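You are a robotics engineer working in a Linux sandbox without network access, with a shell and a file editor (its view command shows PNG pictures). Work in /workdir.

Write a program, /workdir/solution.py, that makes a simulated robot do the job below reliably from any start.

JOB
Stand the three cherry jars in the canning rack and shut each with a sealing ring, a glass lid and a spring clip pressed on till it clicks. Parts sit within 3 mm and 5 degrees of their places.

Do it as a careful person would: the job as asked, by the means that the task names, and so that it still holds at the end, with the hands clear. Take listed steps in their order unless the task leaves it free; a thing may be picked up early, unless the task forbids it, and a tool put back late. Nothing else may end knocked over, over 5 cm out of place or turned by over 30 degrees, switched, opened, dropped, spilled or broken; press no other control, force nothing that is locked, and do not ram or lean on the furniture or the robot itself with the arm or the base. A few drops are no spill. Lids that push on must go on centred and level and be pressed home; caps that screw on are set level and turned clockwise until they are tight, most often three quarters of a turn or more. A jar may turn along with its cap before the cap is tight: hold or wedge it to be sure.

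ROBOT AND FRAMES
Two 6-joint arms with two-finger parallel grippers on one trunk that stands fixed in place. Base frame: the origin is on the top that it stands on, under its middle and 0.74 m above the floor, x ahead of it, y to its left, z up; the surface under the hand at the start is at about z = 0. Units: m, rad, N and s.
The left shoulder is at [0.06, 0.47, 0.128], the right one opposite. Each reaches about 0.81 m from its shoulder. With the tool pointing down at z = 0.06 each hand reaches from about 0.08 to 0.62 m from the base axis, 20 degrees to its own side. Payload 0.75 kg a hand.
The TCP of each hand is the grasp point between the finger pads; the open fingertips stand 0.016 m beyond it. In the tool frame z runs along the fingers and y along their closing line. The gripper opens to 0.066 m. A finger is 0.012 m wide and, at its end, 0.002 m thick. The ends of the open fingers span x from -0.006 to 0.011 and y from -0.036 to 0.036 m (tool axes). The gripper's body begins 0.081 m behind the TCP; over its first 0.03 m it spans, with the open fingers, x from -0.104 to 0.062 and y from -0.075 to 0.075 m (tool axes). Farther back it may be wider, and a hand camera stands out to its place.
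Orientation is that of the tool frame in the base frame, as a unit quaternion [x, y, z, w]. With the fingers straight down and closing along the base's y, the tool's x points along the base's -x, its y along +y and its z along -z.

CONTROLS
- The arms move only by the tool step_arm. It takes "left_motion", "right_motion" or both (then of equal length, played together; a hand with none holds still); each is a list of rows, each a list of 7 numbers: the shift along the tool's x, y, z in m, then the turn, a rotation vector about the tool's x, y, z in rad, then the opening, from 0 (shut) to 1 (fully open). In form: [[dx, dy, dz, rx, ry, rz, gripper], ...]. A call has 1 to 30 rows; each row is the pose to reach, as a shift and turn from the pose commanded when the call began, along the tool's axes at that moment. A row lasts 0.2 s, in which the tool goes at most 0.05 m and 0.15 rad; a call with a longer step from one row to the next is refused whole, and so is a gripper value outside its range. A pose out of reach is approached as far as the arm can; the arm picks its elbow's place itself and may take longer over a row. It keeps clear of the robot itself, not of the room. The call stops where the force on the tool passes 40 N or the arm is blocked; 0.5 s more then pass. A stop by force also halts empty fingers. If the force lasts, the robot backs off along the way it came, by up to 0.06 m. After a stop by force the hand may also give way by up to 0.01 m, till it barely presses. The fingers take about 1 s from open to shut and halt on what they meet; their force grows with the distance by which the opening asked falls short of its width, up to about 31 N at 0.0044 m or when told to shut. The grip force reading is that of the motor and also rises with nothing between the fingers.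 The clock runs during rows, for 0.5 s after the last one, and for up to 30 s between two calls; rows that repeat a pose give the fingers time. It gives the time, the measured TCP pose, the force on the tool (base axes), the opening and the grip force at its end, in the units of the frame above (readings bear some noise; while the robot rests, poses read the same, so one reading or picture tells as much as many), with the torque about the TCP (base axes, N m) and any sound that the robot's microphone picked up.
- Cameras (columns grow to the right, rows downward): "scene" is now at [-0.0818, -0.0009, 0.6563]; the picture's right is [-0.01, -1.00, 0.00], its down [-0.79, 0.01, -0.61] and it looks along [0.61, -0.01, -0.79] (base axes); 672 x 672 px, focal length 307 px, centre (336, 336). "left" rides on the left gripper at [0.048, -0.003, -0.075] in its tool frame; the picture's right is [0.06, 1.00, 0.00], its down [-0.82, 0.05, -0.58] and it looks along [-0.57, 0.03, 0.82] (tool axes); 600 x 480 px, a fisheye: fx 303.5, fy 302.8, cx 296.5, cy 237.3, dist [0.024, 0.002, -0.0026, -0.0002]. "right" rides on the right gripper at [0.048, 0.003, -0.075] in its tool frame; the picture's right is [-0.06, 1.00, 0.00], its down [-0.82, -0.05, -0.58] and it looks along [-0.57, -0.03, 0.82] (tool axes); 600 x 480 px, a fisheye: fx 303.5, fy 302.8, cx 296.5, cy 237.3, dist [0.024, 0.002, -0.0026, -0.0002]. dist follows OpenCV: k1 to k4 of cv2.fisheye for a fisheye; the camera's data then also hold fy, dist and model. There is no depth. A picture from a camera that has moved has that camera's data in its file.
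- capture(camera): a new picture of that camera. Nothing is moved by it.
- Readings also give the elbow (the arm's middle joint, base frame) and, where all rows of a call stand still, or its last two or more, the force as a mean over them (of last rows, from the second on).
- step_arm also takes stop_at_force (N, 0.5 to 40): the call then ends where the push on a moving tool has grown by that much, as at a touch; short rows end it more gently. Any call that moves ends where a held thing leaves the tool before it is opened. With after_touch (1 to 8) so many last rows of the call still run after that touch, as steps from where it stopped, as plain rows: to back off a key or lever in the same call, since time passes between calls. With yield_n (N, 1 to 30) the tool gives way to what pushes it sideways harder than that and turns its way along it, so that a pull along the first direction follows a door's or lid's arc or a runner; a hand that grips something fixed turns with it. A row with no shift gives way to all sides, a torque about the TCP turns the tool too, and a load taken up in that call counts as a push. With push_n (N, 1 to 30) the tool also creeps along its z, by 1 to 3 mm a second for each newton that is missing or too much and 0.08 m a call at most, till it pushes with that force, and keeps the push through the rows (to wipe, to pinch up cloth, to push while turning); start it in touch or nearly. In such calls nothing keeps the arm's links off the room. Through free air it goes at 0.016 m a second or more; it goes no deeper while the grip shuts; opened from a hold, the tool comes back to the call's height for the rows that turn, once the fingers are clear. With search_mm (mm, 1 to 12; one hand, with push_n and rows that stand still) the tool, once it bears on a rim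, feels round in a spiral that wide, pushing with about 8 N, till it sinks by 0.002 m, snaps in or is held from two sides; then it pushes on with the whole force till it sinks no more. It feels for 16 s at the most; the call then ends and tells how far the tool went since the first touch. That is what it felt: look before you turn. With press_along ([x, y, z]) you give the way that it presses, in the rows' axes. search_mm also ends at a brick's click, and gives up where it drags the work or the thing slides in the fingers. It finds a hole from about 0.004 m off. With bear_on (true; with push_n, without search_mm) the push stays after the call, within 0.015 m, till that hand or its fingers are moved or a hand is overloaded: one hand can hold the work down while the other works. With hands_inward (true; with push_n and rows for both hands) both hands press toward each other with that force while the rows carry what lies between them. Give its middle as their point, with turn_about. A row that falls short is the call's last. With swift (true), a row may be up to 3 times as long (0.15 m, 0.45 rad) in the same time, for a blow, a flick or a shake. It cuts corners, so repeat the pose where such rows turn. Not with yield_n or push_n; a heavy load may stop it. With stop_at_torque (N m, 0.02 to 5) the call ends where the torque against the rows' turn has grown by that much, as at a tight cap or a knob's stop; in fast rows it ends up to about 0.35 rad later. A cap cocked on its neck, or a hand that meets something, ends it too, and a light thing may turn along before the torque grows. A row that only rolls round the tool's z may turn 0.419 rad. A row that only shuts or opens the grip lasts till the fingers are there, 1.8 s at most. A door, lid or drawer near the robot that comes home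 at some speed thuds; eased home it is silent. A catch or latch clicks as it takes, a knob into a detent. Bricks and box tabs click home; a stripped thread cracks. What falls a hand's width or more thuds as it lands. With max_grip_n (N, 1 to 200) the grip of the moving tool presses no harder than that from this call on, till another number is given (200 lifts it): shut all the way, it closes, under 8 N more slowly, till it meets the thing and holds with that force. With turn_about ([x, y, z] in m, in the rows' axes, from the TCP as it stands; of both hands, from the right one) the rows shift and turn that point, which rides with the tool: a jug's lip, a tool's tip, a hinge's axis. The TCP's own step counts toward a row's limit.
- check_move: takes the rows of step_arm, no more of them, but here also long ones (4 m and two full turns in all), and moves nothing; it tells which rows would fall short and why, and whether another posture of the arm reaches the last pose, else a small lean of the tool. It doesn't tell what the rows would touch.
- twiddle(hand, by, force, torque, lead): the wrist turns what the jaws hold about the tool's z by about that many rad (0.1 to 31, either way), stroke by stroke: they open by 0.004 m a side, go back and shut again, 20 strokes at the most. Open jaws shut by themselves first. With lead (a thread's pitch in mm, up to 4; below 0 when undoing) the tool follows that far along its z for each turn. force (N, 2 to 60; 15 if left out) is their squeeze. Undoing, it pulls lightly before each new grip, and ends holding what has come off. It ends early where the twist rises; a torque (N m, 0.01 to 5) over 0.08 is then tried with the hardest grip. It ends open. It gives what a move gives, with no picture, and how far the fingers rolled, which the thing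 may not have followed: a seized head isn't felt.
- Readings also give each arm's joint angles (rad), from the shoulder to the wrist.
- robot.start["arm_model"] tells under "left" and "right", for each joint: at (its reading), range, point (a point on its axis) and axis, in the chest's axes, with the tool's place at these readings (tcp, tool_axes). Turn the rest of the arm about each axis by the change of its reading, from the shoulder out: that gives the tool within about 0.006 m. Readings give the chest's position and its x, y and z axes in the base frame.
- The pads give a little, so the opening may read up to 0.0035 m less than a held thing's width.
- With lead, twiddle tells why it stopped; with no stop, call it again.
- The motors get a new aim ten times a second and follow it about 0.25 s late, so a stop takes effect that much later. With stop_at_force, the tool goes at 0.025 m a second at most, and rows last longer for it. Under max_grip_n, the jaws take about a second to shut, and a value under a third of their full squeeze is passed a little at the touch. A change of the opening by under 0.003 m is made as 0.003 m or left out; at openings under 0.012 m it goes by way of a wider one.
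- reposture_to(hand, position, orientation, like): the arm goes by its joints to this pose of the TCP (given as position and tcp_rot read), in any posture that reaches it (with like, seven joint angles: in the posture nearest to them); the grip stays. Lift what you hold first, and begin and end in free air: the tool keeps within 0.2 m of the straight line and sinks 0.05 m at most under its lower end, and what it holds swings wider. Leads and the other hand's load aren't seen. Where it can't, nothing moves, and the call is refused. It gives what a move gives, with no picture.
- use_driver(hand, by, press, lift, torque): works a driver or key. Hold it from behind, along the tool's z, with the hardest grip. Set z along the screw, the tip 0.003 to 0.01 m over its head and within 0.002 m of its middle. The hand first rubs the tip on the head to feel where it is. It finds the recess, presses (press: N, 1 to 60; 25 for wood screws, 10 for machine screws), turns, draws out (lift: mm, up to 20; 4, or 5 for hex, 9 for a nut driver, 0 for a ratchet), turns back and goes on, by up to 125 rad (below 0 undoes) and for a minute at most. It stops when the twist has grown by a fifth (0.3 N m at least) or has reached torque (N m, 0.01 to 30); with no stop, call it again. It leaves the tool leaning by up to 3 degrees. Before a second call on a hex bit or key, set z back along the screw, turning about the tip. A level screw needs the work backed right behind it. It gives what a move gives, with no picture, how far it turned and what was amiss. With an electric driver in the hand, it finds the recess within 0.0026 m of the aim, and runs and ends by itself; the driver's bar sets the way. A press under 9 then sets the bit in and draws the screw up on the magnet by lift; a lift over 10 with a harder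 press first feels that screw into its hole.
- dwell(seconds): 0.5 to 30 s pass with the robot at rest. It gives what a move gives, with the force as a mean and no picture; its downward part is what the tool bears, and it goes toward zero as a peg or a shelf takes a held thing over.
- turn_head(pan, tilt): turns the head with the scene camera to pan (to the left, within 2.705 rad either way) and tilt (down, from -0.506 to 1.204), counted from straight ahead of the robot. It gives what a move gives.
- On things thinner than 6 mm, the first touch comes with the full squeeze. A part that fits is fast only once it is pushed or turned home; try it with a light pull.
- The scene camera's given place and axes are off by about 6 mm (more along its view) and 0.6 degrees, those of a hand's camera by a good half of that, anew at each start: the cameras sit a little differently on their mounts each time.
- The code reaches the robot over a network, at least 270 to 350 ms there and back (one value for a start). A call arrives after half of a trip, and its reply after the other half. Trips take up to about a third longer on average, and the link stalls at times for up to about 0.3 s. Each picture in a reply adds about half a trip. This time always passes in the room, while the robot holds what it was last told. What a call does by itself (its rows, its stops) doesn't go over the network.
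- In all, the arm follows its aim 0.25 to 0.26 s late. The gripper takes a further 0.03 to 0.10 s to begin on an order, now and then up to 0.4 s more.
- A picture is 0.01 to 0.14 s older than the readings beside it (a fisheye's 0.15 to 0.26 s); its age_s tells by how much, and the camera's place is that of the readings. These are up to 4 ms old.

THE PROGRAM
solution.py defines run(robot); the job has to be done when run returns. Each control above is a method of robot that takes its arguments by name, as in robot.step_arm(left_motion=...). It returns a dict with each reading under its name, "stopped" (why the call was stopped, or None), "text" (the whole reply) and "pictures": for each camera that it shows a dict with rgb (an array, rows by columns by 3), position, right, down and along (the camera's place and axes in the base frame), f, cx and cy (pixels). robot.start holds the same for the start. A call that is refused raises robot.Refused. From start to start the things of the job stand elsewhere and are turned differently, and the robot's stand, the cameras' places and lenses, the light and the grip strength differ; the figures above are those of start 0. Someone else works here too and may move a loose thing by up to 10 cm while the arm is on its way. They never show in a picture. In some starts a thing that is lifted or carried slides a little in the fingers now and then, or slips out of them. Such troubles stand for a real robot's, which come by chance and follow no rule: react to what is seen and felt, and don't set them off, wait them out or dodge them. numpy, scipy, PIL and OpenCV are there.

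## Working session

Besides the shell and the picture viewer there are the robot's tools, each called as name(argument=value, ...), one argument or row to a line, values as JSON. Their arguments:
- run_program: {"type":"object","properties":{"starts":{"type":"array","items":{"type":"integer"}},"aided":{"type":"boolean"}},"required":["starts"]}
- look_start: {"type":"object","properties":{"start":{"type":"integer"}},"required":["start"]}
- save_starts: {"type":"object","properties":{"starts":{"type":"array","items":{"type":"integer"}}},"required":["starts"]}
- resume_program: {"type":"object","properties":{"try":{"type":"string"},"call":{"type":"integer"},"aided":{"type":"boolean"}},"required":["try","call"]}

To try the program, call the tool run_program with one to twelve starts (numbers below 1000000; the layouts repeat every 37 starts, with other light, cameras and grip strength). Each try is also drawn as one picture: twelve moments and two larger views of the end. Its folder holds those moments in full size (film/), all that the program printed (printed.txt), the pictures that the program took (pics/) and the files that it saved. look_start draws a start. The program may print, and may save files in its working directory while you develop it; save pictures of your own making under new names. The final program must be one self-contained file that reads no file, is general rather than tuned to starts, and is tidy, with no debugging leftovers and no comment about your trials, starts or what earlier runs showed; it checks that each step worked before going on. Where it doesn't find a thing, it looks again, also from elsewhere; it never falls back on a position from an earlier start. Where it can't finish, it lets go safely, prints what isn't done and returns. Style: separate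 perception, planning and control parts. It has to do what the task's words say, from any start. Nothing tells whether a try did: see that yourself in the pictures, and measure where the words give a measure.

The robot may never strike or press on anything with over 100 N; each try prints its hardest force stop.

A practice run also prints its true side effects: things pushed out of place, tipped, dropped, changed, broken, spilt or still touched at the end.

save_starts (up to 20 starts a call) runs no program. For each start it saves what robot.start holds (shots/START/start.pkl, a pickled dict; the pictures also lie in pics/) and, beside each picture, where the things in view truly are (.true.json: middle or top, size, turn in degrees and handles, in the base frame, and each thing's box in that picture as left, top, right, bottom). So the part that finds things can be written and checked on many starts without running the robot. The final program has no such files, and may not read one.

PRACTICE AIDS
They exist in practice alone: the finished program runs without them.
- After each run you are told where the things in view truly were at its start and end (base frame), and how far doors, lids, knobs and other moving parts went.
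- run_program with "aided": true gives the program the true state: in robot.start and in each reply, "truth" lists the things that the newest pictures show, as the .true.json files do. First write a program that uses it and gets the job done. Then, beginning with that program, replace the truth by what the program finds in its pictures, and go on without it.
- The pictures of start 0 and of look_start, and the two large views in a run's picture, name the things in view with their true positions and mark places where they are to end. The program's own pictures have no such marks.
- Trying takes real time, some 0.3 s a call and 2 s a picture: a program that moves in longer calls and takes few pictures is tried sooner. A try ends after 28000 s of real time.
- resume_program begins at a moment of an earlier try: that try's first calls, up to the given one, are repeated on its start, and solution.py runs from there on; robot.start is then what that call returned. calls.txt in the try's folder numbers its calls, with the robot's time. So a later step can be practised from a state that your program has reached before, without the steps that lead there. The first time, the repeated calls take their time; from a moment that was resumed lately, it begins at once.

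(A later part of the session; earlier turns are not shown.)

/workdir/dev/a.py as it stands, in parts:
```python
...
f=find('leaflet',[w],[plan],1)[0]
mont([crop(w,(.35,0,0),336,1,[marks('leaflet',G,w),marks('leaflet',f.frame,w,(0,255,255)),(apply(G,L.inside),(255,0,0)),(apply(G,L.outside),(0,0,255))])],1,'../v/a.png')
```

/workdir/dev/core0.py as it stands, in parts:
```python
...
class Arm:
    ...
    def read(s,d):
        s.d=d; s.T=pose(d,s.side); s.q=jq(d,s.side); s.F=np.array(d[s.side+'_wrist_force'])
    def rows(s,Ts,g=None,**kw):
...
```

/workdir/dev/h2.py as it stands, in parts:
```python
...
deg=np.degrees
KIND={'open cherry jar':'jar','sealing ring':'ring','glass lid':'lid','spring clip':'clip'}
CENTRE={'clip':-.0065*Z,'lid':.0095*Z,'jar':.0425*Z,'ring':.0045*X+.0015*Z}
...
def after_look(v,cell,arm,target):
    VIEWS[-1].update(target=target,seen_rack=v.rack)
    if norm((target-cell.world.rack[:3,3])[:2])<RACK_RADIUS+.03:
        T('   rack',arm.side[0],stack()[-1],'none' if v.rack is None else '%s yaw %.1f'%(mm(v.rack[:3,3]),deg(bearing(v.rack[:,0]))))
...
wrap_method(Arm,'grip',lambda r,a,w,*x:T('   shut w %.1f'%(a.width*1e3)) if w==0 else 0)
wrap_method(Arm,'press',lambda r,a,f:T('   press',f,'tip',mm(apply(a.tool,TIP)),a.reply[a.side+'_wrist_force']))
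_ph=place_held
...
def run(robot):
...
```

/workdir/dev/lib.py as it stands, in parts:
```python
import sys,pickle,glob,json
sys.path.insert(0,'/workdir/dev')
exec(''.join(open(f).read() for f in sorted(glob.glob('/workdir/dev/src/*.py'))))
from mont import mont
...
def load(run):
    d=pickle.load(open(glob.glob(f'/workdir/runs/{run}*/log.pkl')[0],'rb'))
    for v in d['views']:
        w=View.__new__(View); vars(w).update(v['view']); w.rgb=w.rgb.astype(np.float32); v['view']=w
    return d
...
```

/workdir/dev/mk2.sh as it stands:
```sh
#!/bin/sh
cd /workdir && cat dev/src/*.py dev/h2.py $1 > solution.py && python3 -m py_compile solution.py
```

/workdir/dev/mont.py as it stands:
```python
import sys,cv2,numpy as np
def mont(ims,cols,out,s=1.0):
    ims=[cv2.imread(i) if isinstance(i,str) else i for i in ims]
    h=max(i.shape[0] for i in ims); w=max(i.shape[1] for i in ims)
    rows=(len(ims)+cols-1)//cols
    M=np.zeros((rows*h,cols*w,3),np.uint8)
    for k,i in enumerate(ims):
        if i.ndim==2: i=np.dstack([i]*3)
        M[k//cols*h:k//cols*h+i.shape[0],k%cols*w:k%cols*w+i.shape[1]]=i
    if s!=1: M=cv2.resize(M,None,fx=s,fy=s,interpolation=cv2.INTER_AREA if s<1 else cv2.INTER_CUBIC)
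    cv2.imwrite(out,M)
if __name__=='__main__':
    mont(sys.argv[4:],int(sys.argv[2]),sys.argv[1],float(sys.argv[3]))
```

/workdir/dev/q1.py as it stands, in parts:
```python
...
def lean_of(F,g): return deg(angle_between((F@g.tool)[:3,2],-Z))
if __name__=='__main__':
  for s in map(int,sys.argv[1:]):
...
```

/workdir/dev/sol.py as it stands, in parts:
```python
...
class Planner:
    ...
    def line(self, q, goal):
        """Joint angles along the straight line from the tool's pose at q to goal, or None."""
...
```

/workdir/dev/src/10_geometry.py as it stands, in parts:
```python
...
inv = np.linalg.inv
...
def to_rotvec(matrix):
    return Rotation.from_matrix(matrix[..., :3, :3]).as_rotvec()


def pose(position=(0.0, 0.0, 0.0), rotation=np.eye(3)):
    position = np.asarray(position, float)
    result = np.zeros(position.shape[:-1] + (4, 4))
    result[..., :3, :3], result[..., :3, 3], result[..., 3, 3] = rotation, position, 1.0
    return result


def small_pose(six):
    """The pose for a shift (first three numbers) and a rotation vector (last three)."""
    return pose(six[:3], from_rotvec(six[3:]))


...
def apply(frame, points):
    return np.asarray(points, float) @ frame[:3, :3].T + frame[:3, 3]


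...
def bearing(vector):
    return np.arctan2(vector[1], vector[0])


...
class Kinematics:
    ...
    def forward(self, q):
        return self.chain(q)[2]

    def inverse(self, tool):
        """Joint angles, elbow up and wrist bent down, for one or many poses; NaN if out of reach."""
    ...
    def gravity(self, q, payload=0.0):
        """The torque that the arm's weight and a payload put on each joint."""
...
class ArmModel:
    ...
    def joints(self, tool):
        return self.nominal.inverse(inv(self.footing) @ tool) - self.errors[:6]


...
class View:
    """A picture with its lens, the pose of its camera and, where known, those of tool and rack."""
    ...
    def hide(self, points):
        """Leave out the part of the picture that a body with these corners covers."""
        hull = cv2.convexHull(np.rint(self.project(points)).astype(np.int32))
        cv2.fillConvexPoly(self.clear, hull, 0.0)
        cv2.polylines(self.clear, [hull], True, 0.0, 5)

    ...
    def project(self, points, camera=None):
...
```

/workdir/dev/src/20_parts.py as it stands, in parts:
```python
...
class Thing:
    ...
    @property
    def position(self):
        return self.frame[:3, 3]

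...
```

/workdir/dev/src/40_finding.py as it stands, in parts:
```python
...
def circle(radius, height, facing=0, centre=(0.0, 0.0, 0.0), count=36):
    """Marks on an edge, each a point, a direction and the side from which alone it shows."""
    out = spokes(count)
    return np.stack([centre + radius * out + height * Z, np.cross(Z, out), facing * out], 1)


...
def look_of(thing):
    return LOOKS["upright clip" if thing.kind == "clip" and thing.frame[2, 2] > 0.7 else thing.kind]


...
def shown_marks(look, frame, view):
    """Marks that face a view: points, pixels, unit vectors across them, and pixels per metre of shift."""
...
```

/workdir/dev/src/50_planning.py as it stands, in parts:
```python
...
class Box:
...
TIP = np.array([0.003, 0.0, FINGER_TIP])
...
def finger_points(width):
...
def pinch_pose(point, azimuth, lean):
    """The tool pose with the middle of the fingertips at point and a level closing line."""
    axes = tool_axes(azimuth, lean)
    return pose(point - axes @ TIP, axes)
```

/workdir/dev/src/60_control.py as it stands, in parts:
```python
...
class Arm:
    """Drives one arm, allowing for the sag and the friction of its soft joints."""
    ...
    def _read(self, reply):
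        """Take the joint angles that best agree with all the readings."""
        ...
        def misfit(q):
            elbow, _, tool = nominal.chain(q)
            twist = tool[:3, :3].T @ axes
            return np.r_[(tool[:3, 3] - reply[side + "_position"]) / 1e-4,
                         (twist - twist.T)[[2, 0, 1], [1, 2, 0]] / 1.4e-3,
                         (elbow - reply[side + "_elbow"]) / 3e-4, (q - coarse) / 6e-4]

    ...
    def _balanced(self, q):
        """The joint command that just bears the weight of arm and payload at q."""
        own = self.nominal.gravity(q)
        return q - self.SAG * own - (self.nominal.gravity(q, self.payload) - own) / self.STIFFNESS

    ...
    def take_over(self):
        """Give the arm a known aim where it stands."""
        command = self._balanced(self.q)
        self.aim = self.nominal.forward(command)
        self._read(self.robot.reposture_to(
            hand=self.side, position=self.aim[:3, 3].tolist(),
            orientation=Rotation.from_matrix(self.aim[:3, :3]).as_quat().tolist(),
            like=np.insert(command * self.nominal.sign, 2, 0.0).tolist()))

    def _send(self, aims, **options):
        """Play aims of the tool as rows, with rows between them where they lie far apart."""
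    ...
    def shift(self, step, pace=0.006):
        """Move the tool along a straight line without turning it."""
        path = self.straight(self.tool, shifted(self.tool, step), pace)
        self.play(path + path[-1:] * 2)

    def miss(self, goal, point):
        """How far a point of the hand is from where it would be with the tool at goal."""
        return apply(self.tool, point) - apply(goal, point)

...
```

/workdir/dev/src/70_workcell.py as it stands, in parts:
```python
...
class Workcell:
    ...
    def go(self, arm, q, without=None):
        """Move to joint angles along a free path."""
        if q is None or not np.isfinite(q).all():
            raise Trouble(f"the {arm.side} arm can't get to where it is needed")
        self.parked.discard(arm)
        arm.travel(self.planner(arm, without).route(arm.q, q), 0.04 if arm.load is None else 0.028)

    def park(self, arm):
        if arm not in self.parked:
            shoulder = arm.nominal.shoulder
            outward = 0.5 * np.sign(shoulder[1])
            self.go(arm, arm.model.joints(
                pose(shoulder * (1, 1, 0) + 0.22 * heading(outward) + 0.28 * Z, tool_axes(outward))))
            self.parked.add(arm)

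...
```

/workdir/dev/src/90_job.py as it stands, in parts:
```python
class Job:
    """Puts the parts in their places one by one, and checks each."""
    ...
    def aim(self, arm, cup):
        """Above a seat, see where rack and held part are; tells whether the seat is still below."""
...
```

```bash
cd /workdir && cut -c1-170 runs/027_start0/trace.txt | head -190
```

```text
  28   69s cal left 0.28
  53  141s cal right 0.28
  65  160s    rack r after_look [379.9  43.8  -0.5] yaw 37.9
  85  192s    rack l after_look [380.1  43.5   0.1] yaw 38.0
  97  212s gauge [ 1.1  0.5 -0. ] {'rack': array([380.,  44.]), 'ring board': array([ 396., -246.]), 'clip board': array([388., 345.]), 'pot': array([632., 511.]), 'leafl
  97  212s   found jar 0.42 at [148. 328.  42.] tilt 0 err [-0.6 -0.1  0.5] T(tilt 0 z [ 0. 85.])
  97  212s   found jar 0.40 at [296. 381.  42.] tilt 0 err [-0.5  1.1  0.5] T(tilt 0 z [ 0. 85.])
  97  212s   found jar 0.32 at [161. 166.  42.] tilt 0 err [-1.3  0.   0.5] T(tilt 0 z [ 0. 85.])
  97  212s   found ring 0.79 at [ 349. -158.   22.] tilt 0 err [-0.4  0.5 -0. ] T(tilt 0 z [20. 23.])
  97  212s   found ring 0.77 at [ 352. -248.   22.] tilt 1 err [0.4 0.6 0.1] T(tilt 0 z [20. 23.])
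  97  212s   found ring 0.77 at [ 354. -338.   22.] tilt 1 err [ 0.8  0.6 -0.5] T(tilt 0 z [20. 23.])
  97  212s   found lid 0.57 at [ 217. -439.    9.] tilt 1 err [ 0.2 -0.3 -1.1] T(tilt 0 z [ 0. 19.])
  97  212s   found lid 0.56 at [ 562. -271.    9.] tilt 3 err [ 0.3  0.9 -1. ] T(tilt 0 z [ 0. 19.])
  97  212s   found lid 0.49 at [ 199. -282.    8.] tilt 3 err [ 0.  -0.5 -2.1] T(tilt 0 z [ 0. 19.])
  97  212s   found clip 0.47 at [323. 216.  12.] tilt 8 err [-0.8  0.5 -0.1] T(tilt 91 z [-1. 24.])
  97  212s   found clip 0.46 at [318. 491.  12.] tilt 12 err [-1.   0.3  0.9] T(tilt 99 z [-2. 24.])
  97  212s   found clip 0.46 at [401. 526.   8.] tilt 2 err [-1.   0.4  0.8] T(tilt 90 z [ 0. 14.])
  97  212s ===== jar cup 1
 103  251s inspect jar l 2 0.53 at [147. 328.  42.] tilt 0 err [-0.9 -0.3  0.5] T(tilt 0 z [ 0. 85.])
 103  251s move left any final cost 0.03 lean 12/12
 110  262s    settle [ 0.3 -0.1 -0.7]
 111  266s    lower [ 0.1 -0.2 -0.1]
 112  268s    shut w 53.9
 113  270s picked w 53.9 hold [ 0.2  0.  -0.1]
 116  276s    rack l after_look [379.5  43.6   0.4] yaw 38.0
 116  276s    held 0.34 shift [ 1.1  0.  -1.4] rot [ 0.1  1.3 -0.1] at [356. -12.  92.] tilt 2 err [-1.2  1.2  0.4] T(tilt 0 z [ 49. 134.])
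 124  290s    settle [0.1 0.6 1.9]
 125  293s    lower [-0.6  0.4  1. ]
 129  298s    rack l after_look [379.8  43.7   0.5] yaw 38.0
 132  305s    rack l after_look [379.8  43.7   0.1] yaw 38.0
 132  305s SEATED jar 0.46 off [-0.3  0.2  0.7] at [356. -14.  53.] tilt 0 err [-0.4  0.4  1.3] T(tilt 0 z [10. 95.])
 132  305s ===== jar cup 2
 138  317s inspect jar l 2 0.53 at [295. 380.  42.] tilt 0 err [-0.6  0.2  0.5] T(tilt 0 z [ 0. 85.])
 138  317s move left any final cost 0.03 lean 12/12
 146  331s    settle [ 0.3  0.1 -1. ]
 147  334s    lower [ 0.3  0.1 -0.4]
 148  336s    shut w 54.0
 149  339s picked w 54.0 hold [ 0.2  0.  -0.5]
 152  344s    rack l after_look [379.9  43.7   0.2] yaw 38.0
 152  344s    held 0.26 shift [ 2.   0.3 -1.9] rot [-0.2  2.   0. ] at [438.  55.  93.] tilt 2 err [-2.5  2.   1.6] T(tilt 0 z [ 49. 134.])
 159  357s    settle [-0.4 -0.1  1.3]
 161  362s    lower [-0.8  1.   1.7]
 165  367s    rack l after_look [380.4  43.    0.3] yaw 38.0
 168  375s    rack l after_look [379.8  43.7   0.1] yaw 38.0
 168  375s SEATED jar 0.47 off [0.3 0.1 1.3] at [441.  52.  54.] tilt 0 err [-0.6  0.7  1.9] T(tilt 0 z [10. 95.])
 168  375s ===== jar cup 0
 174  386s inspect jar l 2 0.48 at [161. 166.  42.] tilt 0 err [-0.9 -0.1  0.5] T(tilt 0 z [ 0. 85.])
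 174  386s move left any final cost 0.00 lean 0/0
 184  405s    settle [ 1.  -0.  -1.2]
 185  409s    lower [ 1.8 -0.  -1.1]
 191  417s    shut w 53.8
 192  420s picked w 53.8 hold [ 0.3  0.  -1.4]
 195  424s    rack l after_look [380.   43.8   0.3] yaw 38.0
 195  424s    held 0.49 shift [ 2.4 -0.1 -1.6] rot [-0.5  1.8  0.2] at [342.  95.  93.] tilt 2 err [1.1 0.4 1.2] T(tilt 1 z [ 49. 134.])
 201  434s    settle [-0.3 -0.8 -0.9]
 203  438s    lower [3.1 0.8 2.4]
 207  444s    rack l after_look [380.3  43.9   0.2] yaw 38.0
 210  448s    rack l after_look [380.1  43.6   0.6] yaw 38.0
 210  448s SEATED jar 0.49 off [ 0.6 -0.9  1.6] at [343.  92.  55.] tilt 1 err [-0.6 -0.4  2.7] T(tilt 0 z [10. 95.])
 210  448s ===== ring cup 2
 217  467s inspect ring r 2 0.82 at [ 349. -158.   22.] tilt 1 err [-0.5  0.2 -0.1] T(tilt 0 z [20. 23.])
 217  467s move right any final cost 0.48 lean 32/31
 223  480s    settle [ 0.1 -0.3 -0.1]
 224  482s    lower [-0.1 -0.2  0.3]
 225  484s    shut w 9.4
 226  486s picked w 9.0 hold [-0.3  0.   0.2]
 229  493s    rack r after_look [380.   43.6  -0.2] yaw 37.9
 229  493s    held 0.80 shift [ 0.3 -0.1 -0.9] rot [-0.4 -1.6  0. ] at [443.  50. 122.] tilt 1 err [-0.6  0.6  0.5] T(tilt 0 z [121. 124.])
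 237  507s    settle [ 0.4  0.5 -0.6]
 239  510s    lower [1.2 3.  3.4]
 243  515s    rack r after_look [380.1  43.7  -0. ] yaw 37.9
 246  521s    rack r after_look [380.1  43.8  -0. ] yaw 37.9
 249  528s    rack r after_look [380.   43.8   0.6] yaw 38.0
 249  528s NOT SEATED ring 0.71 off [2.7 1.7 1.6] at [442.  51.  96.] tilt 3 err [-0.1 -0.1  0.8] T(tilt 4 z [92. 99.])
 252  534s    rack r after_look [379.8  43.7  -0.2] yaw 37.9
 255  538s    rack r after_look [380.3  43.8   0.1] yaw 38.0
 255  538s inspect ring r 2 0.81 at [442.  51.  95.] tilt 3 err [-0.1  0.1  0.3] T(tilt 4 z [92. 99.])
 256  545s move left any final cost 0.58 lean 25/22
 260  553s    rack l after_look [379.7  43.3   0.1] yaw 37.9
 262  557s    settle [ 0.1  0.1 -1.5]
 263  560s    lower [ 0.8  0.8 -1.3]
 265  563s    shut w 9.2
 266  565s picked w 9.0 hold [-0.9  0.  -1.3]
 269  569s    rack l after_look none
 269  569s FIND RACK
 273  579s    rack r after_look [380.   43.8   0.2] yaw 37.9
 273  579s    held 0.76 shift [ 0.5 -0.3 -0.3] rot [ 0.6 -0.5  0.6] at [442.  48. 116.] tilt 1 err [-0.9 -0.3  0.6] T(tilt 0 z [114. 117.])
 277  592s    settle [ 0.  -0.  -3.5]
 279  595s    lower [ 0.5 -0.6  1.5]
 283  600s    rack l after_look [379.8  43.2   0.1] yaw 38.1
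 286  607s    rack l after_look [379.8  43.5   0.3] yaw 37.9
 286  607s SEATED ring 0.77 off [ 0.9 -0.5 -0. ] at [444.  48.  94.] tilt 1 err [ 0.   0.5 -0.2] T(tilt 0 z [92. 95.])
 286  607s ===== ring cup 0
 293  624s inspect ring r 2 0.81 at [ 351. -248.   22.] tilt 1 err [ 0.5  0.4 -0. ] T(tilt 0 z [20. 23.])
 293  624s move right any final cost 0.35 lean 23/22
 303  643s    settle [-0.4 -0.2 -2.2]
 304  646s    lower [-1.4 -0.1  0.8]
 307  650s    shut w 9.1
 308  652s picked w 9.1 hold [-0.2  0.   0.1]
 312  664s    rack r after_look [380.   43.6   0.3] yaw 37.9
 312  664s    held 0.81 shift [-0.1 -0.   0.3] rot [0.3 0.2 0.7] at [339.  90. 117.] tilt 1 err [-0.4  0.3  0.4] T(tilt 1 z [116. 119.])
 318  674s    settle [ 1.  -0.5  1.3]
 320  678s    lower [2.4 2.1 2.2]
 324  683s    rack r after_look [379.8  43.7   0.3] yaw 37.9
 327  688s    rack r after_look none
 330  694s    rack r after_look [379.9  44.1  -0.3] yaw 38.1
 330  694s NOT SEATED ring 0.74 off [3.  0.3 1.7] at [341.  92.  95.] tilt 3 err [-1.1 -0.3  0.2] T(tilt 4 z [92. 99.])
 334  706s    rack l after_look [380.   43.8   0.1] yaw 38.0
 337  714s    rack l after_look [380.3  43.8   0.2] yaw 38.0
 337  714s inspect ring l 2 0.80 at [341.  92.  96.] tilt 3 err [-1.1 -0.1  1.1] T(tilt 4 z [92. 99.])
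 337  714s move left any final cost 0.32 lean 3/0
 342  728s    rack l after_look [380.1  43.8   0.4] yaw 37.9
 347  737s    settle [ 0.2 -0.1  0.6]
 348  740s    lower [ 1.8 -0.3 -0.8]
 350  742s    shut w 9.1
 351  745s picked w 9.0 hold [-0.1  0.  -0.9]
 354  748s    rack l after_look [379.8  43.8   0.4] yaw 38.0
 354  748s    held 0.78 shift [-0.3 -0.  -0.9] rot [-0.4 -4.   0.4] at [338.  91. 115.] tilt 4 err [-0.6 -0.1  0.3] T(tilt 2 z [112. 117.])
 355  751s    settle [-0.3 -0.1 -1.5]
 356  752s    lower [ 0.4 -1.4  0.4]
 360  758s    rack l after_look [380.   43.8   0.4] yaw 38.0
 363  762s    rack l after_look [380.   43.4   0.4] yaw 38.0
 363  762s SEATED ring 0.75 off [-0.3 -0.4  0.2] at [338.  90.  94.] tilt 1 err [-1.2  0.3  0. ] T(tilt 0 z [92. 95.])
 363  762s ===== ring cup 1
 371  781s inspect ring r 2 0.81 at [ 354. -338.   22.] tilt 1 err [1.  0.6 0. ] T(tilt 0 z [20. 23.])
 371  781s move right any final cost 0.15 lean 1/0
 380  797s    settle [ 0.  -0.4 -0.4]
 381  799s    lower [0.  0.1 0.1]
 382  801s    shut w 9.1
 383  803s picked w 9.1 hold [0.  0.  0.1]
 386  809s    rack r after_look [379.8  43.5   0.3] yaw 38.0
 386  809s    held 0.77 shift [-0.  -0.1 -0.2] rot [ 0.3 -1.   0.1] at [357. -17. 121.] tilt 1 err [ 0.3 -0.1 -0.1] T(tilt 1 z [119. 123.])
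 390  818s    settle [-0.1  0.3 -0.9]
 391  819s    lower [0.3 0.2 0.2]
 395  824s    rack r after_look [380.2  43.5   0.1] yaw 37.9
 398  829s    rack r after_look [379.6  43.8  -0. ] yaw 38.0
 398  829s SEATED ring 0.79 off [ 0.2 -0.   0.4] at [357. -18.  94.] tilt 0 err [-0.3 -0.2 -0.2] T(tilt 0 z [92. 95.])
 398  829s ===== lid cup 2
 404  841s inspect lid r 2 0.57 at [ 217. -439.    9.] tilt 3 err [ 0.6 -1.1 -1.1] T(tilt 0 z [ 0. 19.])
 404  841s move right any final cost 0.31 lean 29/31
 410  853s    settle [-0.1 -0.2  0.1]
 413  859s    lower [ 1.4  2.9 23.2]
 413  859s TROUBLE the fingers don't get down round it ['fit_part', 'pick']
 415  863s TROUBLE the right arm fell short of its goal ['go', 'travel']
 421  873s inspect lid r 2 0.64 at [ 218. -439.   10.] tilt 1 err [ 0.9 -0.6 -0.3] T(tilt 0 z [ 0. 19.])
 421  873s move right any final cost 0.33 lean 30/31
 431  891s    settle [-0.4 -0.7 -0.7]
 434  896s    lower [ 1.4  1.  12.3]
 434  896s TROUBLE the fingers don't get down round it ['fit_part', 'pick']
 441  911s inspect lid r 2 0.63 at [ 218. -439.   10.] tilt 1 err [ 1.1 -0.4 -0.1] T(tilt 0 z [ 0. 19.])
 441  911s move right any final cost 0.33 lean 30/31
 444  916s TROUBLE the right arm fell short of its goal ['go', 'travel']
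 450  926s inspect lid r 2 0.63 at [ 218. -439.    9.] tilt 2 err [ 1.2 -0.7 -0.7] T(tilt 0 z [ 0. 19.])
 450  926s move right any final cost 0.32 lean 29/31
 458  940s    settle [-0.1 -0.1 -0.3]
 461  945s    lower [ 1.9  1.  11.2]
 461  945s TROUBLE the fingers don't get down round it ['fit_part', 'pick']
 468  959s inspect lid r 2 0.63 at [ 218. -439.   10.] tilt 1 err [ 1.2 -0.5 -0.1] T(tilt 0 z [ 0. 19.])
 468  959s move right any final cost 0.34 lean 31/31
 471  964s TROUBLE the right arm fell short of its goal ['go', 'travel']
 477  975s inspect lid r 2 0.63 at [ 218. -439.    9.] tilt 2 err [ 1.3 -0.9 -0.8] T(tilt 0 z [ 0. 19.])
 477  975s move right any final cost 0.32 lean 29/31
 483  985s    settle [-0.2 -0.2 -1. ]
 486  990s    lower [0.3 1.7 7.8]
 486  990s TROUBLE the fingers don't get down round it ['fit_part', 'pick']
 493 1004s inspect lid r 2 0.62 at [ 217. -439.   10.] tilt 1 err [ 0.8 -0.8  0.1] T(tilt 0 z [ 0. 19.])
 493 1004s move right any final cost 0.33 lean 30/31
 506 1027s    settle [  4.6  -0.8 146.2]
 509 1040s    lower [ 7.5 -0.  29.9]
 509 1040s TROUBLE the fingers don't get down round it ['fit_part', 'pick']
 509 1040s ===== lid cup 0
 511 1045s TROUBLE the right arm fell short of its goal ['go', 'travel']
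 517 1055s inspect lid r 2 0.64 at [ 218. -439.   10.] tilt 1 err [ 1.  -0.7 -0.3] T(tilt 0 z [ 0. 19.])
 517 1055s move right any final cost 0.22 lean 30/31
 523 1068s    settle [-0.3 -0.1  0.4]
 525 1072s    lower [ 1.2  1.  10.2]
 525 1072s TROUBLE the fingers don't get down round it ['fit_part', 'pick']
 532 1085s inspect lid r 2 0.62 at [ 218. -439.   10.] tilt 0 err [ 0.8 -0.8  0.2] T(tilt 0 z [ 0. 19.])
 532 1085s move right any final cost 0.22 lean 31/31
 545 1107s    settle [-1.9 -0.6 32.6]
 548 1115s    lower [-2.4 -0.6 10.7]
 548 1115s TROUBLE the fingers don't get down round it ['fit_part', 'pick']
 555 1128s inspect lid r 2 0.61 at [ 218. -439.   10.] tilt 1 err [ 0.9 -0.6 -0.1] T(tilt 0 z [ 0. 19.])
 555 1128s move right any final cost 0.22 lean 30/31
 568 1153s    settle [  4.4  -2.  119.1]
 571 1165s    lower [ 6.6 -3.9 25.8]
 571 1165s TROUBLE the fingers don't get down round it ['fit_part', 'pick']
 573 1171s TROUBLE the right arm fell short of its goal ['go', 'travel']
 579 1178s inspect lid r 2 0.61 at [ 218. -439.   11.] tilt 0 err [ 1.4 -0.8  0.7] T(tilt 0 z [ 0. 19.])
 579 1178s move right any final cost 0.22 lean 31/31
```

```bash
cd /workdir && cut -c1-170 runs/027_start0/trace.txt | tail -42; cat > dev/lib2.py <<'EOF'
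import sys,pickle,glob,json
sys.path.insert(0,'/workdir/dev')
exec(''.join(open(f).read() for f in sorted(glob.glob('/workdir/dev/src/*.py'))))
from mont import mont
np.set_printoptions(precision=1,suppress=True,linewidth=200)
deg=np.degrees;sys._cls=globals()
KIND={'open cherry jar':'jar','sealing ring':'ring','glass lid':'lid','spring clip':'clip'}
CENTRE={'clip':-.0065*Z,'lid':.0095*Z,'jar':.0425*Z,'ring':.0045*X+.0015*Z}
def mm(v): return (np.asarray(v)*1e3).round(1)
def folder(run): return glob.glob(f'/workdir/runs/{run}*')[0] if not run.startswith('/') else run
class Run:
    def __init__(s,run):
        s.dir=folder(run);d=pickle.load(open(s.dir+'/log.pkl','rb'));s.log={e[0]:e for e in d['log']};s.views={v['n']:v for v in d['views']}
    def job(s,k=-1): return pickle.load(open(sorted(glob.glob(s.dir+'/ck_*'),key=lambda f:int(f.split('_')[-1][:-4]))[k],'rb'))[1]
    def view(s,n):
        v=s.views[n];w=View.__new__(View);vars(w).update(v['view']);w.rgb=cv2.imread('%s/pics/%03d_%s.png'%(s.dir,n,v['side']))[...,::-1].astype(np.float32)
        w.fields={};w.clear=np.ones(w.rgb.shape[:2],np.float32);w.rack=v.get('seen_rack');w.n=n
        if w.tool is not None: hide_hand(w,v['width'])
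        return w
def hide_hand(view,width):
    fingers = np.r_[finger_points(width), [(-0.06, y, -0.06) for y in (-0.08, 0.08)]]
    for side in (-1, 1): view.hide(apply(view.tool, fingers[fingers[:, 1] * side >= 0]))
    view.clear[view.clear.shape[0] * 5 // 6:] = 0.0
def bgr(v): return np.ascontiguousarray(np.clip(v.rgb,0,255).astype(np.uint8)[...,::-1])
def crop(v,p,half=100,s=2,draw=None,gain=1,label=None):
    c=v.project(np.array(p)); M=np.array([[s,0,-s*(c[0]-half)],[0,s,-s*(c[1]-half)]])
    im=cv2.warpAffine(np.clip(bgr(v)*float(gain),0,255).astype(np.uint8),M,(int(2*half*s),int(2*half*s)),flags=cv2.INTER_CUBIC)
    for pts,col in (draw or []):
        px=v.project(pts).reshape(-1,2)@M[:,:2].T+M[:,2]
        for x in px:
            if np.all(np.abs(x)<5000): cv2.circle(im,tuple(np.rint(x*8).astype(int).tolist()),6,col,-1,cv2.LINE_AA,3)
    if label: cv2.putText(im,label,(2,12),0,.45,(0,255,255))
    return im
def marks(th,w,col=(255,0,255)): return (shown_marks(look_of(th),th.frame,w)[0],col)
def calls(R,a,b,side):
    arm=R.job().cell.arms[side];arm.heard=[];last=None
    for n in range(a,b+1):
        if n not in R.log: continue
        _,k,kw,rep=R.log[n];arm._read(rep);rows=kw.get(side+'_motion')
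        print(n,k[:4],rows and len(rows),'tip',mm(apply(arm.tool,TIP)),'dq',mm(arm.q-last) if last is not None else arm.q.round(2).tolist(),'F',rep[side+'_wrist_force'],'w',mm(arm.width),rows and mm(rows[-1][:3]));last=arm.q
EOF
cd dev; python3 -c "
from lib2 import *
R=Run('027')
calls(R,229,240,'right');calls(R,313,321,'right');calls(R,408,415,'right')"
```

```text
 768 1530s    lower [-0.9  1.1  3.8]
 768 1530s TROUBLE the fingers don't get down round it ['fit_part', 'pick']
 772 1538s    rack r after_look [379.8  43.6  -0.1] yaw 38.0
 775 1543s    rack r after_look [380.2  43.3  -0.1] yaw 38.0
 775 1543s inspect lid r 2 0.59 at [358. -14.  88.] tilt 7 err [-0.4 -0.8 -7.8] T(tilt 0 z [ 86. 105.])
 775 1543s move right any final cost 0.05 lean 7/12
 779 1553s    rack r after_look [380.1  43.4   0. ] yaw 38.0
 786 1565s    settle [ 1.2  0.7 22.3]
 788 1570s    lower [ 0.5 -1.4  3.2]
 794 1579s    shut w 54.6
 795 1581s picked w 54.6 hold [ 1.5  0.  11.9]
 798 1585s    rack r after_look [380.   43.7   0. ] yaw 38.0
 798 1585s    held 0.52 shift [ 0.2  0.1 -7.3] rot [-0.6 -6.5 -0.3] at [358. -14. 128.] tilt 6 err [-0.5 -0.2  0. ] T(tilt 6 z [115. 140.])
 805 1598s    settle [ 0.  -0.5 18.3]
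 807 1602s    lower [0.7 0.5 6.2]
 811 1607s    rack r after_look [379.7  43.5   0.2] yaw 38.1
 811 1607s    held 0.49 shift [ 0.1 -0.1 -0.6] rot [-0.5  0.2 -0.3] at [357. -14. 131.] tilt 0 err [ 0.2 -0.4  1.2] T(tilt 2 z [120. 141.])
 818 1619s    settle [-0.3  0.1 18.1]
 821 1625s    lower [0.3 1.2 4.4]
 825 1630s    rack r after_look [379.8  43.5   0. ] yaw 38.0
 825 1630s    held 0.51 shift [0.  0.2 0.3] rot [ 0.6 -0.5  0.4] at [356. -14. 129.] tilt 1 err [ 0.2 -0.4  0.1] T(tilt 1 z [118. 139.])
 828 1636s    settle [-0.2 -0.2 -0. ]
 830 1640s    lower [0.5 0.6 4.7]
 831 1642s TROUBLE it does not go down on to its seat ['fit_part', 'seat']
 834 1646s    held 0.50 shift [-0.3 -0.2 -0. ] rot [-0.8  1.4  0.4] at [199. -62.  37.] tilt 2 err [ 0.3 -0.7  0.2] T(tilt 3 z [26. 48.])
 836 1651s    settle [-0.1  0.3  0.7]
 838 1654s    lower [ 0.1 -0.5  0.9]
 846 1668s inspect lid r 2 0.56 at [200. -61.  10.] tilt 2 err [-0.  -1.3 -0. ] T(tilt 0 z [ 0. 19.])
 846 1668s move right any final cost 0.02 lean 10/12
 856 1687s    settle [-0.4 -0.4  4.3]
 858 1691s    lower [-1.8  0.4  2.3]
 861 1695s    shut w 55.0
 862 1698s picked w 55.0 hold [0.7 0.  3.9]
 865 1702s    rack r after_look [379.9  43.9   0.2] yaw 38.0
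 865 1702s    held 0.54 shift [-0.4  0.1 -1. ] rot [-0.6 -5.8  0. ] at [359. -17. 126.] tilt 5 err [-1.  -0.6  0.7] T(tilt 5 z [113. 137.])
 871 1713s    settle [-0.7  0.6 13. ]
 873 1717s    lower [-0.4 -0.6  1.7]
 877 1722s    rack r after_look [380.   43.5   0. ] yaw 37.9
 880 1729s    rack r after_look [379.6  43.4  -0.1] yaw 38.0
 883 1735s    rack r after_look [380.3  43.2  -0.5] yaw 38.0
 883 1735s NOT SEATED lid 0.43 off [ 2.4 -2.4 -3.1] at [358. -15.  92.] tilt 14 err [ 0.6 -0.1 -4.4] T(tilt 0 z [ 86. 105.])
 887 1747s calls 887 pics 159 real 1731 cpu 132
230 step 6 tip [436.6  19.1  94. ] dq [0.77, 0.62, 1.15, 0.49, 0.95, 2.37] F [3.1, 3.2, 2.8] w 9.0 [-21.2   1.8  24.4]
231 step 7 tip [435.9  19.3 100.7] dq [  0.1  -6.6 -10.2  -1.1  15.3   8. ] F [0.2, 0.8, 3.5] w 9.0 [ 2.1 -2.5 -1.8]
232 step 6 tip [435.8  18.   98.1] dq [ 0.2 -1.9 10.9 -3.3 -8.3 -1.1] F [1.9, 2.2, 2.8] w 9.0 [-1.2  0.2  1.4]
233 step 3 tip [437.5  18.7  98.5] dq [  0.   -0.4   1.4  -1.2 -10.2   3.2] F [6.3, 3.8, 0.8] w 9.0 [ 6.3  1.6 -8.1]
234 step 3 tip [436.6  17.6  96.6] dq [ 0.1  0.1  3.8 -2.   2.2 -1.6] F [1.2, 2.5, -0.5] w 9.0 [-1.8 -1.4  0.1]
235 step 3 tip [437.1  18.9  97.5] dq [ 0.4 -0.   0.   4.4 -6.3  3.3] F [7.2, 5.2, 1.3] w 9.0 [1.7 0.5 0.9]
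236 step 3 tip [437.1  18.7  97.2] dq [-0.1  0.   0.4 -0.7  0.3  2.4] F [6.4, 5.4, 0.3] w 9.0 [-2.3 -0.3  0. ]
237 step 3 tip [436.9  18.6  97.1] dq [ 0.1 -0.4  1.1  0.  -0.2 -0.1] F [6.3, 5.9, 0.6] w 9.0 [-0.1 -0.   0.1]
238 step 4 tip [437.   20.4  93.2] dq [ -0.    3.2  12.4  15.9 -22.5 -18.9] F [2.7, 1.5, 7.0] w 9.0 [-8.6  1.3 14.2]
239 step 3 tip [437.9  21.1  93. ] dq [-0.2  1.   1.   2.6 -6.8 -4.2] F [-3.2, -2.9, 5.2] w 9.0 [ 1.1 -0.   1.4]
240 step 3 tip [437.3  21.4  92.9] dq [-0.2  0.6 -0.3  3.8  1.9 -1.7] F [3.0, 1.9, 0.5] w 22.0 [  9.3   0.1 -10.7]
313 step 6 tip [316.3  71.3  99.5] dq [1.18, 0.63, 1.05, -0.16, 1.14, -2.5] F [-0.2, 0.9, 3.3] w 9.1 [-8.5  3.9 24.4]
314 step 3 tip [314.5  70.3  99.3] dq [-0.1  0.6 -3.5  8.2 11.3 -7.2] F [1.2, 1.0, 0.1] w 9.1 [ 2.6 -2.1 -9.5]
315 step 3 tip [314.9  71.3  99.6] dq [-0.3 -0.2  0.4  0.3 -5.4 -2.1] F [-0.5, -0.8, -1.3] w 9.1 [ 2.7 -0.2 -0.6]
316 step 3 tip [315.8  70.   99.9] dq [ 0.1 -0.  -0.9 -6.7  5.5  0.6] F [-0.9, -3.6, -2.7] w 9.1 [-2.   1.5  0. ]
317 step 3 tip [315.   71.4 100.9] dq [ 0.  -0.4 -2.7  6.2 -2.1 -4.1] F [-1.0, -3.6, -1.9] w 9.1 [-0.1 -2.2 -0.3]
318 step 3 tip [315.9  70.  100.7] dq [ 0.   0.3  0.  -6.7  4.9  0.6] F [-2.4, -4.3, -2.0] w 9.1 [ 0.7  2.  -0.9]
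319 step 5 tip [317.2  71.8  93.6] dq [  0.9   6.6  14.6  -8.8 -28.   15.8] F [2.0, 2.2, 5.1] w 9.1 [-6.3  2.  18.1]
320 step 3 tip [317.2  72.7  93.7] dq [ 0.2 -0.   0.7  0.7 -5.1 -0.5] F [-2.3, -7.0, -1.3] w 9.1 [ 4.7 -1.8 -7.5]
321 step 3 tip [318.   72.9  95.6] dq [-0.   0.1 -5.7 -2.6  4.5  3.7] F [-1.4, -6.1, -1.5] w 22.1 [ 2.3 -1.2 -2.9]
409 step 7 tip [ 218.2 -437.9   34.8] dq [-0.34, -0.29, 2.61, 0.49, 1.14, -2.33] F [0.8, -2.1, 4.5] w 65.8 [1.3 2.3 4.8]
410 step 3 tip [ 218.1 -438.8   34.4] dq [ 0.3 -0.3  0.  -4.7 -2.1  6.6] F [0.0, -1.2, -1.6] w 65.8 [ 1.2 -1.7 -2.9]
411 step 9 tip [ 218.7 -439.    32.3] dq [ -0.3   7.    2.9   2.6 -11.3  -3.8] F [-0.2, -1.0, 4.8] w 65.6 [12.9  2.8 23.9]
412 step 8 tip [ 218.8 -437.7   31.5] dq [ 6.   5.8  0.   3.6 -2.9  1. ] F [1.3, -0.8, 4.7] w 65.6 [ 0.2 -0.6 -0.1]
413 step 8 tip [ 219.  -436.7   32.5] dq [ 5.2 -5.8 -0.2  0.9  2.   2.5] F [1.2, -1.9, 3.1] w 65.6 [-1.1 -0.4  0.7]
414 step 8 tip [ 221.9 -441.6  109.7] dq [ 394.7 -274.  -177.4 -362.   229.7 -165.7] F [1.2, -0.5, -5.7] w 65.8 [-41.8   3.9 -70.1]
415 repo None tip [ 221.8 -441.4  109.9] dq [ 2.7 -1.4  0.  -1.1  0.2  2.5] F [0.6, -0.7, 1.2] w 65.8 None
```

```bash
cd /workdir/dev; cat > fr.py <<'EOF'
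from lib2 import *
def steps(R):
    J=R.job();out=[]
    for side,arm in J.cell.arms.items():
        arm.heard=[];aim=None;last=None
        for n in sorted(R.log):
            _,k,kw,rep=R.log[n]
            if side+'_position' not in rep: continue
            arm._read(rep)
            if k=='reposture_to' and kw['hand']==side: aim=pose(kw['position'],Rotation.from_quat(kw['orientation']).as_matrix())
            rows=kw.get(side+'_motion')
            if rows:
                A=np.array([aim@small_pose(np.array(r[:6])) for r in rows]);c0=arm.nominal.inverse(aim);aim=A[-1];C=arm.nominal.inverse(A)
                out.append(dict(side=side,n=n,q0=last,q=arm.q,C=C,c0=c0,g=arm.nominal.gravity(arm.q),w=arm.width,F=rep[side+'_wrist_force']))
            last=arm.q
    return out
def plot(sets,xr,yr,size=380,title=''):
    im=np.full((size,size,3),255,np.uint8);f=lambda x,y:(int((x-xr[0])/(xr[1]-xr[0])*size),int((yr[1]-y)/(yr[1]-yr[0])*size))
    for v in np.arange(-100,100,5):
        c=(0,0,0) if v==0 else (225,225,225);cv2.line(im,f(v,yr[0]),f(v,yr[1]),c);cv2.line(im,f(xr[0],v),f(xr[1],v),c)
    for P,col in sets:
        for x,y in P:
            if np.isfinite(x+y): cv2.circle(im,f(np.clip(x,*xr),np.clip(y,*yr)),2,col,-1)
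    cv2.putText(im,title,(2,14),0,.5,(0,0,0));return im
if __name__=='__main__':
    S=[s for r in sys.argv[1:] for s in steps(Run(r)) if not 405<s['n']<720 or r!='027']
    ims=[]
    for j in range(6):
        sets=[]
        for side,col in(('left',(0,0,255)),('right',(255,0,0))):
            T=[s for s in S if s['side']==side and np.abs(s['C']-s['C'][-1]).max()<1e-4 and not .05<s['w']<.056]
            sets.append(([(1e3*(s['C'][-1,j]-s['q0'][j]+Arm.SAG[j]*s['g'][j]),1e3*(s['q'][j]-s['q0'][j])) for s in T],col))
        ims.append(plot(sets,(-20,20),(-20,20),title='j%d step vs move'%j))
    mont(ims,3,'../v/a.png')
EOF
python3 fr.py 027; python3 -c "
import pickle;s=pickle.load(open('/workdir/shots/0/start.pkl','rb'));print(s['arm_model']['right']['range'])"
```

```text
[[-3.05433, 3.05433], [-1.81514, 1.22173], [0.0, 0.0], [0.03491, 3.10669], [-3.05433, 3.05433], [-1.8326, 2.19911], [-3.05433, 3.05433]]
```

View /workdir/v/a.png

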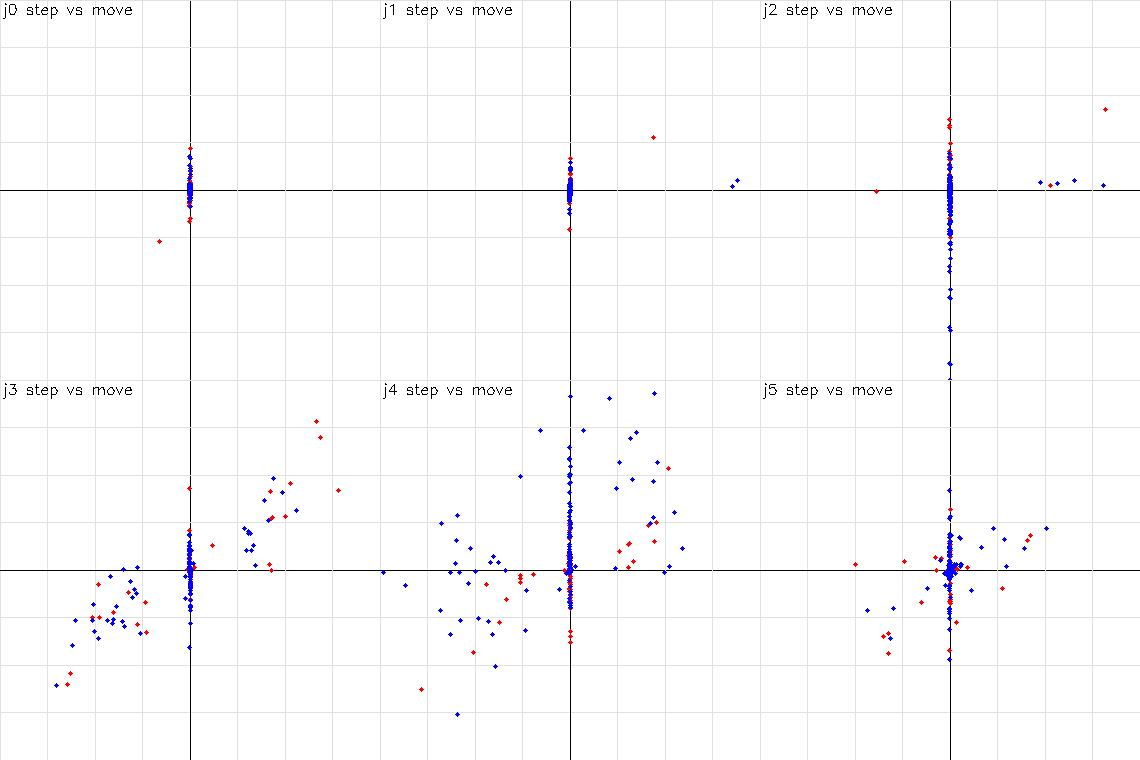

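```bash
cd /workdir && cat > dev/x12.py <<'EOF'
def experiment(robot):
    J=Job(robot);C=J.cell
    for a in C.arms.values(): a.take_over()
    for a in C.arms.values(): C.park(a)
    A=C.arms['right'];C.unexplored=[Box(pose(),(1,1,.09))]
    C.go(A,np.array([-0.34,-0.55,2.35,0.3,1.2,-2.33]))
    for q in ([-0.34,-0.29,2.61,0.49,1.14,-2.33],[-0.34,-0.2,2.62,0.49,1.05,-2.33],[-0.34,-0.1,2.62,0.49,1.0,-2.33]):
        S=inv(A.aim)@A.nominal.forward(np.array(q));r=robot.check_move(right_motion=[[*S[:3,3],*to_rotvec(S),1.]])
        print({k:v for k,v in r.items() if k not in('truth','pictures') and k not in robot.start or k=='text'})
    rng=np.random.default_rng(0);sign=np.array([1,1,-1,1,1,1])
    def dither(q,h,n,a0,a1):
        f=A.FRICTION+A.LOAD_FRICTION*np.abs(A.nominal.gravity(q));amps=np.linspace(a0,a1,n)*(-1.)**np.arange(n)
        cmd=[A._balanced(q)+a*f*sign for a in amps for _ in range(h)]+[A._balanced(q)]
        A._send(A.nominal.forward(np.array(cmd)))
    for p,lean,az in [((.43,.02,.14),.55,np.pi),((.33,-.1,.14),0,1),((.36,.1,.14),.78,.2),((.3,-.4,.12),.2,0)]:
        a=bearing(np.array(p)-A.nominal.shoulder);G=pinch_pose(p,a+az-.6*(az>3),-lean if az>3 else lean);q=A.model.joints(G)
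        T('pose',q.round(2).tolist());C.go(A,q)
        for cfg in [(1,20,2.,0.),(2,12,1.6,.5),(1,12,2.,.6),(1,24,1.6,.6)]:
            E=[];M=[]
            for k in range(5):
                A.shift(rng.uniform(-.012,.012,3)*(1,1,.5)+(0,0,.005),.01);dither(q,*cfg);E.append(A.q-q);M.append(A.miss(G,TIP))
            T(cfg,'mean',mm(np.mean(E,0)),'sd',mm(np.std(E,0)),'tip',mm(np.mean(M,0)),'sd',mm(np.std(M,0)))
EOF
dev/mk2.sh dev/x12.py
```

```text
(no output)
```

run_program(
  starts=[0],
  aided=true,
)

```text
start 0: the program ran to its end; ended at 564 s after 172 calls; force stops 0; side effects: none; picture: runs/028_start0/film.png
truly, at the start (base frame, m): canning rack middle [0.379, 0.043, 0.023], turned -82.0 degrees; open cherry jar middle [0.161, 0.165, 0.042], turned 170.0 degrees; sealing ring middle [0.348, -0.159, 0.022], turned -89.0 degrees; glass lid middle [0.198, -0.282, 0.01], turned 170.0 degrees; open cherry jar middle [0.147, 0.328, 0.042], turned 149.0 degrees; sealing ring middle [0.35, -0.249, 0.022], turned -89.0 degrees; glass lid middle [0.216, -0.439, 0.01], turned -70.0 degrees; open cherry jar middle [0.295, 0.379, 0.042], turned -119.0 degrees; sealing ring middle [0.352, -0.339, 0.022], turned -89.0 degrees; glass lid middle [0.561, -0.272, 0.01], turned -164.0 degrees; spring clip middle [0.401, 0.525, 0.007], turned 107.0 degrees; spring clip middle [0.323, 0.215, 0.012], turned 167.0 degrees; spring clip middle [0.318, 0.49, 0.011], turned -45.0 degrees; ring board middle [0.395, -0.247, 0.011], turned -89.0 degrees; clip board middle [0.388, 0.345, 0.019], turned -90.0 degrees; leaflet middle [0.652, 0.021, 0.133], turned -94.0 degrees
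truly, at the end (base frame, m): canning rack middle [0.379, 0.043, 0.023], turned -82.0 degrees; open cherry jar middle [0.161, 0.165, 0.042], turned 170.0 degrees; sealing ring middle [0.348, -0.159, 0.022], turned -89.0 degrees; glass lid middle [0.198, -0.282, 0.01], turned 170.0 degrees; open cherry jar middle [0.147, 0.328, 0.042], turned 149.0 degrees; sealing ring middle [0.35, -0.249, 0.022], turned -89.0 degrees; glass lid middle [0.216, -0.439, 0.01], turned -70.0 degrees; open cherry jar middle [0.295, 0.379, 0.042], turned -119.0 degrees; sealing ring middle [0.352, -0.339, 0.022], turned -89.0 degrees; glass lid middle [0.561, -0.272, 0.01], turned -164.0 degrees; spring clip middle [0.401, 0.525, 0.007], turned 107.0 degrees; spring clip middle [0.323, 0.215, 0.012], turned 167.0 degrees; spring clip middle [0.318, 0.49, 0.011], turned -45.0 degrees; ring board middle [0.395, -0.247, 0.011], turned -89.0 degrees; clip board middle [0.388, 0.345, 0.019], turned -90.0 degrees; canning pot middle [0.628, 0.51, 0.085], turned -90.0 degrees
{'text': 'every row is in reach', 'every row is in reach': ''}
{'text': 'every row is in reach', 'every row is in reach': ''}
{'text': "right hand would fall short: row 1 (row 1: the arm would meet the robot's body; short by 0.011 m and 0.035 rad; no clear posture reaches the last pose from here; it does with the tool turned by [-0.262, -0.017, 0.035] rad about the base axes)", 'right hand would fall short': "row 1 (row 1: the arm would meet the robot's body; short by 0.011 m and 0.035 rad; no clear posture reaches the last pose from here; it does with the tool turned by [-0.262, -0.017, 0.035] rad about the base axes)"}
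```

```bash
cd /workdir; cat runs/028_start0/trace.txt
```

```text
   8   14s pose [1.05, 0.62, 1.0, -0.39, 1.12, -2.32]
  19   53s (1, 20, 2.0, 0.0) mean [ 0.2  2.9  1.2  0.3 -2.8 -0.9] sd [0.2 2.6 3.1 0.9 2.5 2. ] tip [-0.1  0.5 -2. ] sd [0.3 0.7 1.3]
  29   90s (2, 12, 1.6, 0.5) mean [ 0.4  1.2  5.2 -0.9 -3.3 -1.6] sd [0.7 2.1 1.7 1.6 3.2 3. ] tip [-0.4 -0.2 -2.4] sd [0.3 0.6 1.1]
  39  115s (1, 12, 2.0, 0.6) mean [-0.1  4.1  4.9  0.7 -4.6 -2.7] sd [0.3 1.9 1.6 1.2 2.4 1.2] tip [-0.2  0.1 -4.1] sd [0.3 0.6 0.7]
  49  153s (1, 24, 1.6, 0.6) mean [-0.1 -1.3  2.8 -0.5 -1.2 -0.4] sd [0.6 4.4 2.5 1.6 1.9 1.5] tip [-0.1 -0.3 -0.2] sd [0.3 0.8 3. ]
  49  153s pose [0.95, 0.36, 1.32, 0.0, 1.46, -0.99]
  60  190s (1, 20, 2.0, 0.0) mean [-0.2 -0.7  2.  -0.9 -0.3 -0.7] sd [0.3 3.4 0.8 1.9 1.5 0.6] tip [-0.  -0.5 -0.3] sd [0.3 0.4 1.4]
  70  227s (2, 12, 1.6, 0.5) mean [-1.2 -0.7  2.8 -0.9 -0.5 -2.9] sd [0.9 1.3 1.4 1.2 1.4 1.5] tip [ 0.3 -0.9 -0.5] sd [0.4 0.3 0.8]
  80  252s (1, 12, 2.0, 0.6) mean [-0.8  5.5 -0.1 -0.9  2.5 -0.1] sd [1.  1.2 1.1 0.9 1.4 1.6] tip [ 0.2 -0.7 -2.5] sd [0.3 0.2 0.8]
  90  290s (1, 24, 1.6, 0.6) mean [-0.6 -0.4  1.9 -1.1  0.2  0. ] sd [0.5 4.1 1.9 1.1 2.8 1.2] tip [ 0.1 -0.7 -0.4] sd [0.4 0.4 1.7]
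  90  290s pose [1.03, 0.54, 1.24, 0.31, 0.63, -0.44]
 101  326s (1, 20, 2.0, 0.0) mean [-1.4 -0.2  1.7  0.2 -1.6 -1.6] sd [0.3 3.3 1.4 1.9 2.  3.3] tip [ 0.8 -0.5 -0.4] sd [0.3 0.2 1.7]
 111  363s (2, 12, 1.6, 0.5) mean [-0.5 -0.9  3.7  0.5 -4.2 -1.4] sd [0.8 0.8 1.1 3.3 2.4 4.6] tip [ 0.3 -0.3 -0.5] sd [0.6 0.4 0.8]
 121  389s (1, 12, 2.0, 0.6) mean [-0.5 -3.2  1.3 -1.8 -1.8  0.8] sd [0.9 4.8 1.8 3.5 4.3 4.5] tip [ 0.5 -0.4  1.6] sd [0.9 0.2 3.4]
 131  426s (1, 24, 1.6, 0.6) mean [-0.5  1.8  1.5  1.7 -0.6 -2.1] sd [1.2 4.9 2.3 2.4 2.6 3.1] tip [ 0.  -0.2 -1.7] sd [0.7 1.  4. ]
 131  426s pose [0.28, -0.44, 2.33, -0.0, 1.06, 0.0]
 142  464s (1, 20, 2.0, 0.0) mean [-2.2  1.5 -2.4  0.1  3.1 -2.3] sd [2.  0.3 0.8 2.  1.9 4. ] tip [ 0.2 -0.5  0.3] sd [0.5 0.4 0.3]
 152  501s (2, 12, 1.6, 0.5) mean [-3.8  0.9 -0.5 -0.1  2.2 -3.7] sd [0.9 0.6 0.9 2.1 0.9 3.4] tip [-0.  -1.  -0.1] sd [0.4 0.3 0.4]
 162  526s (1, 12, 2.0, 0.6) mean [-5.6  1.  -0.   2.2  1.7 -8.6] sd [0.7 1.  1.8 0.9 1.1 2.6] tip [-0.1 -1.1 -0.3] sd [0.7 0.1 0.5]
 172  564s (1, 24, 1.6, 0.6) mean [-2.7  1.6 -0.9  0.   1.2 -2.6] sd [1.2 1.5 3.1 1.8 1.1 3.1] tip [ 0.2 -0.6 -0.2] sd [0.7 0.4 0.8]
 172  564s calls 172 pics 0 real 386 cpu 3
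```

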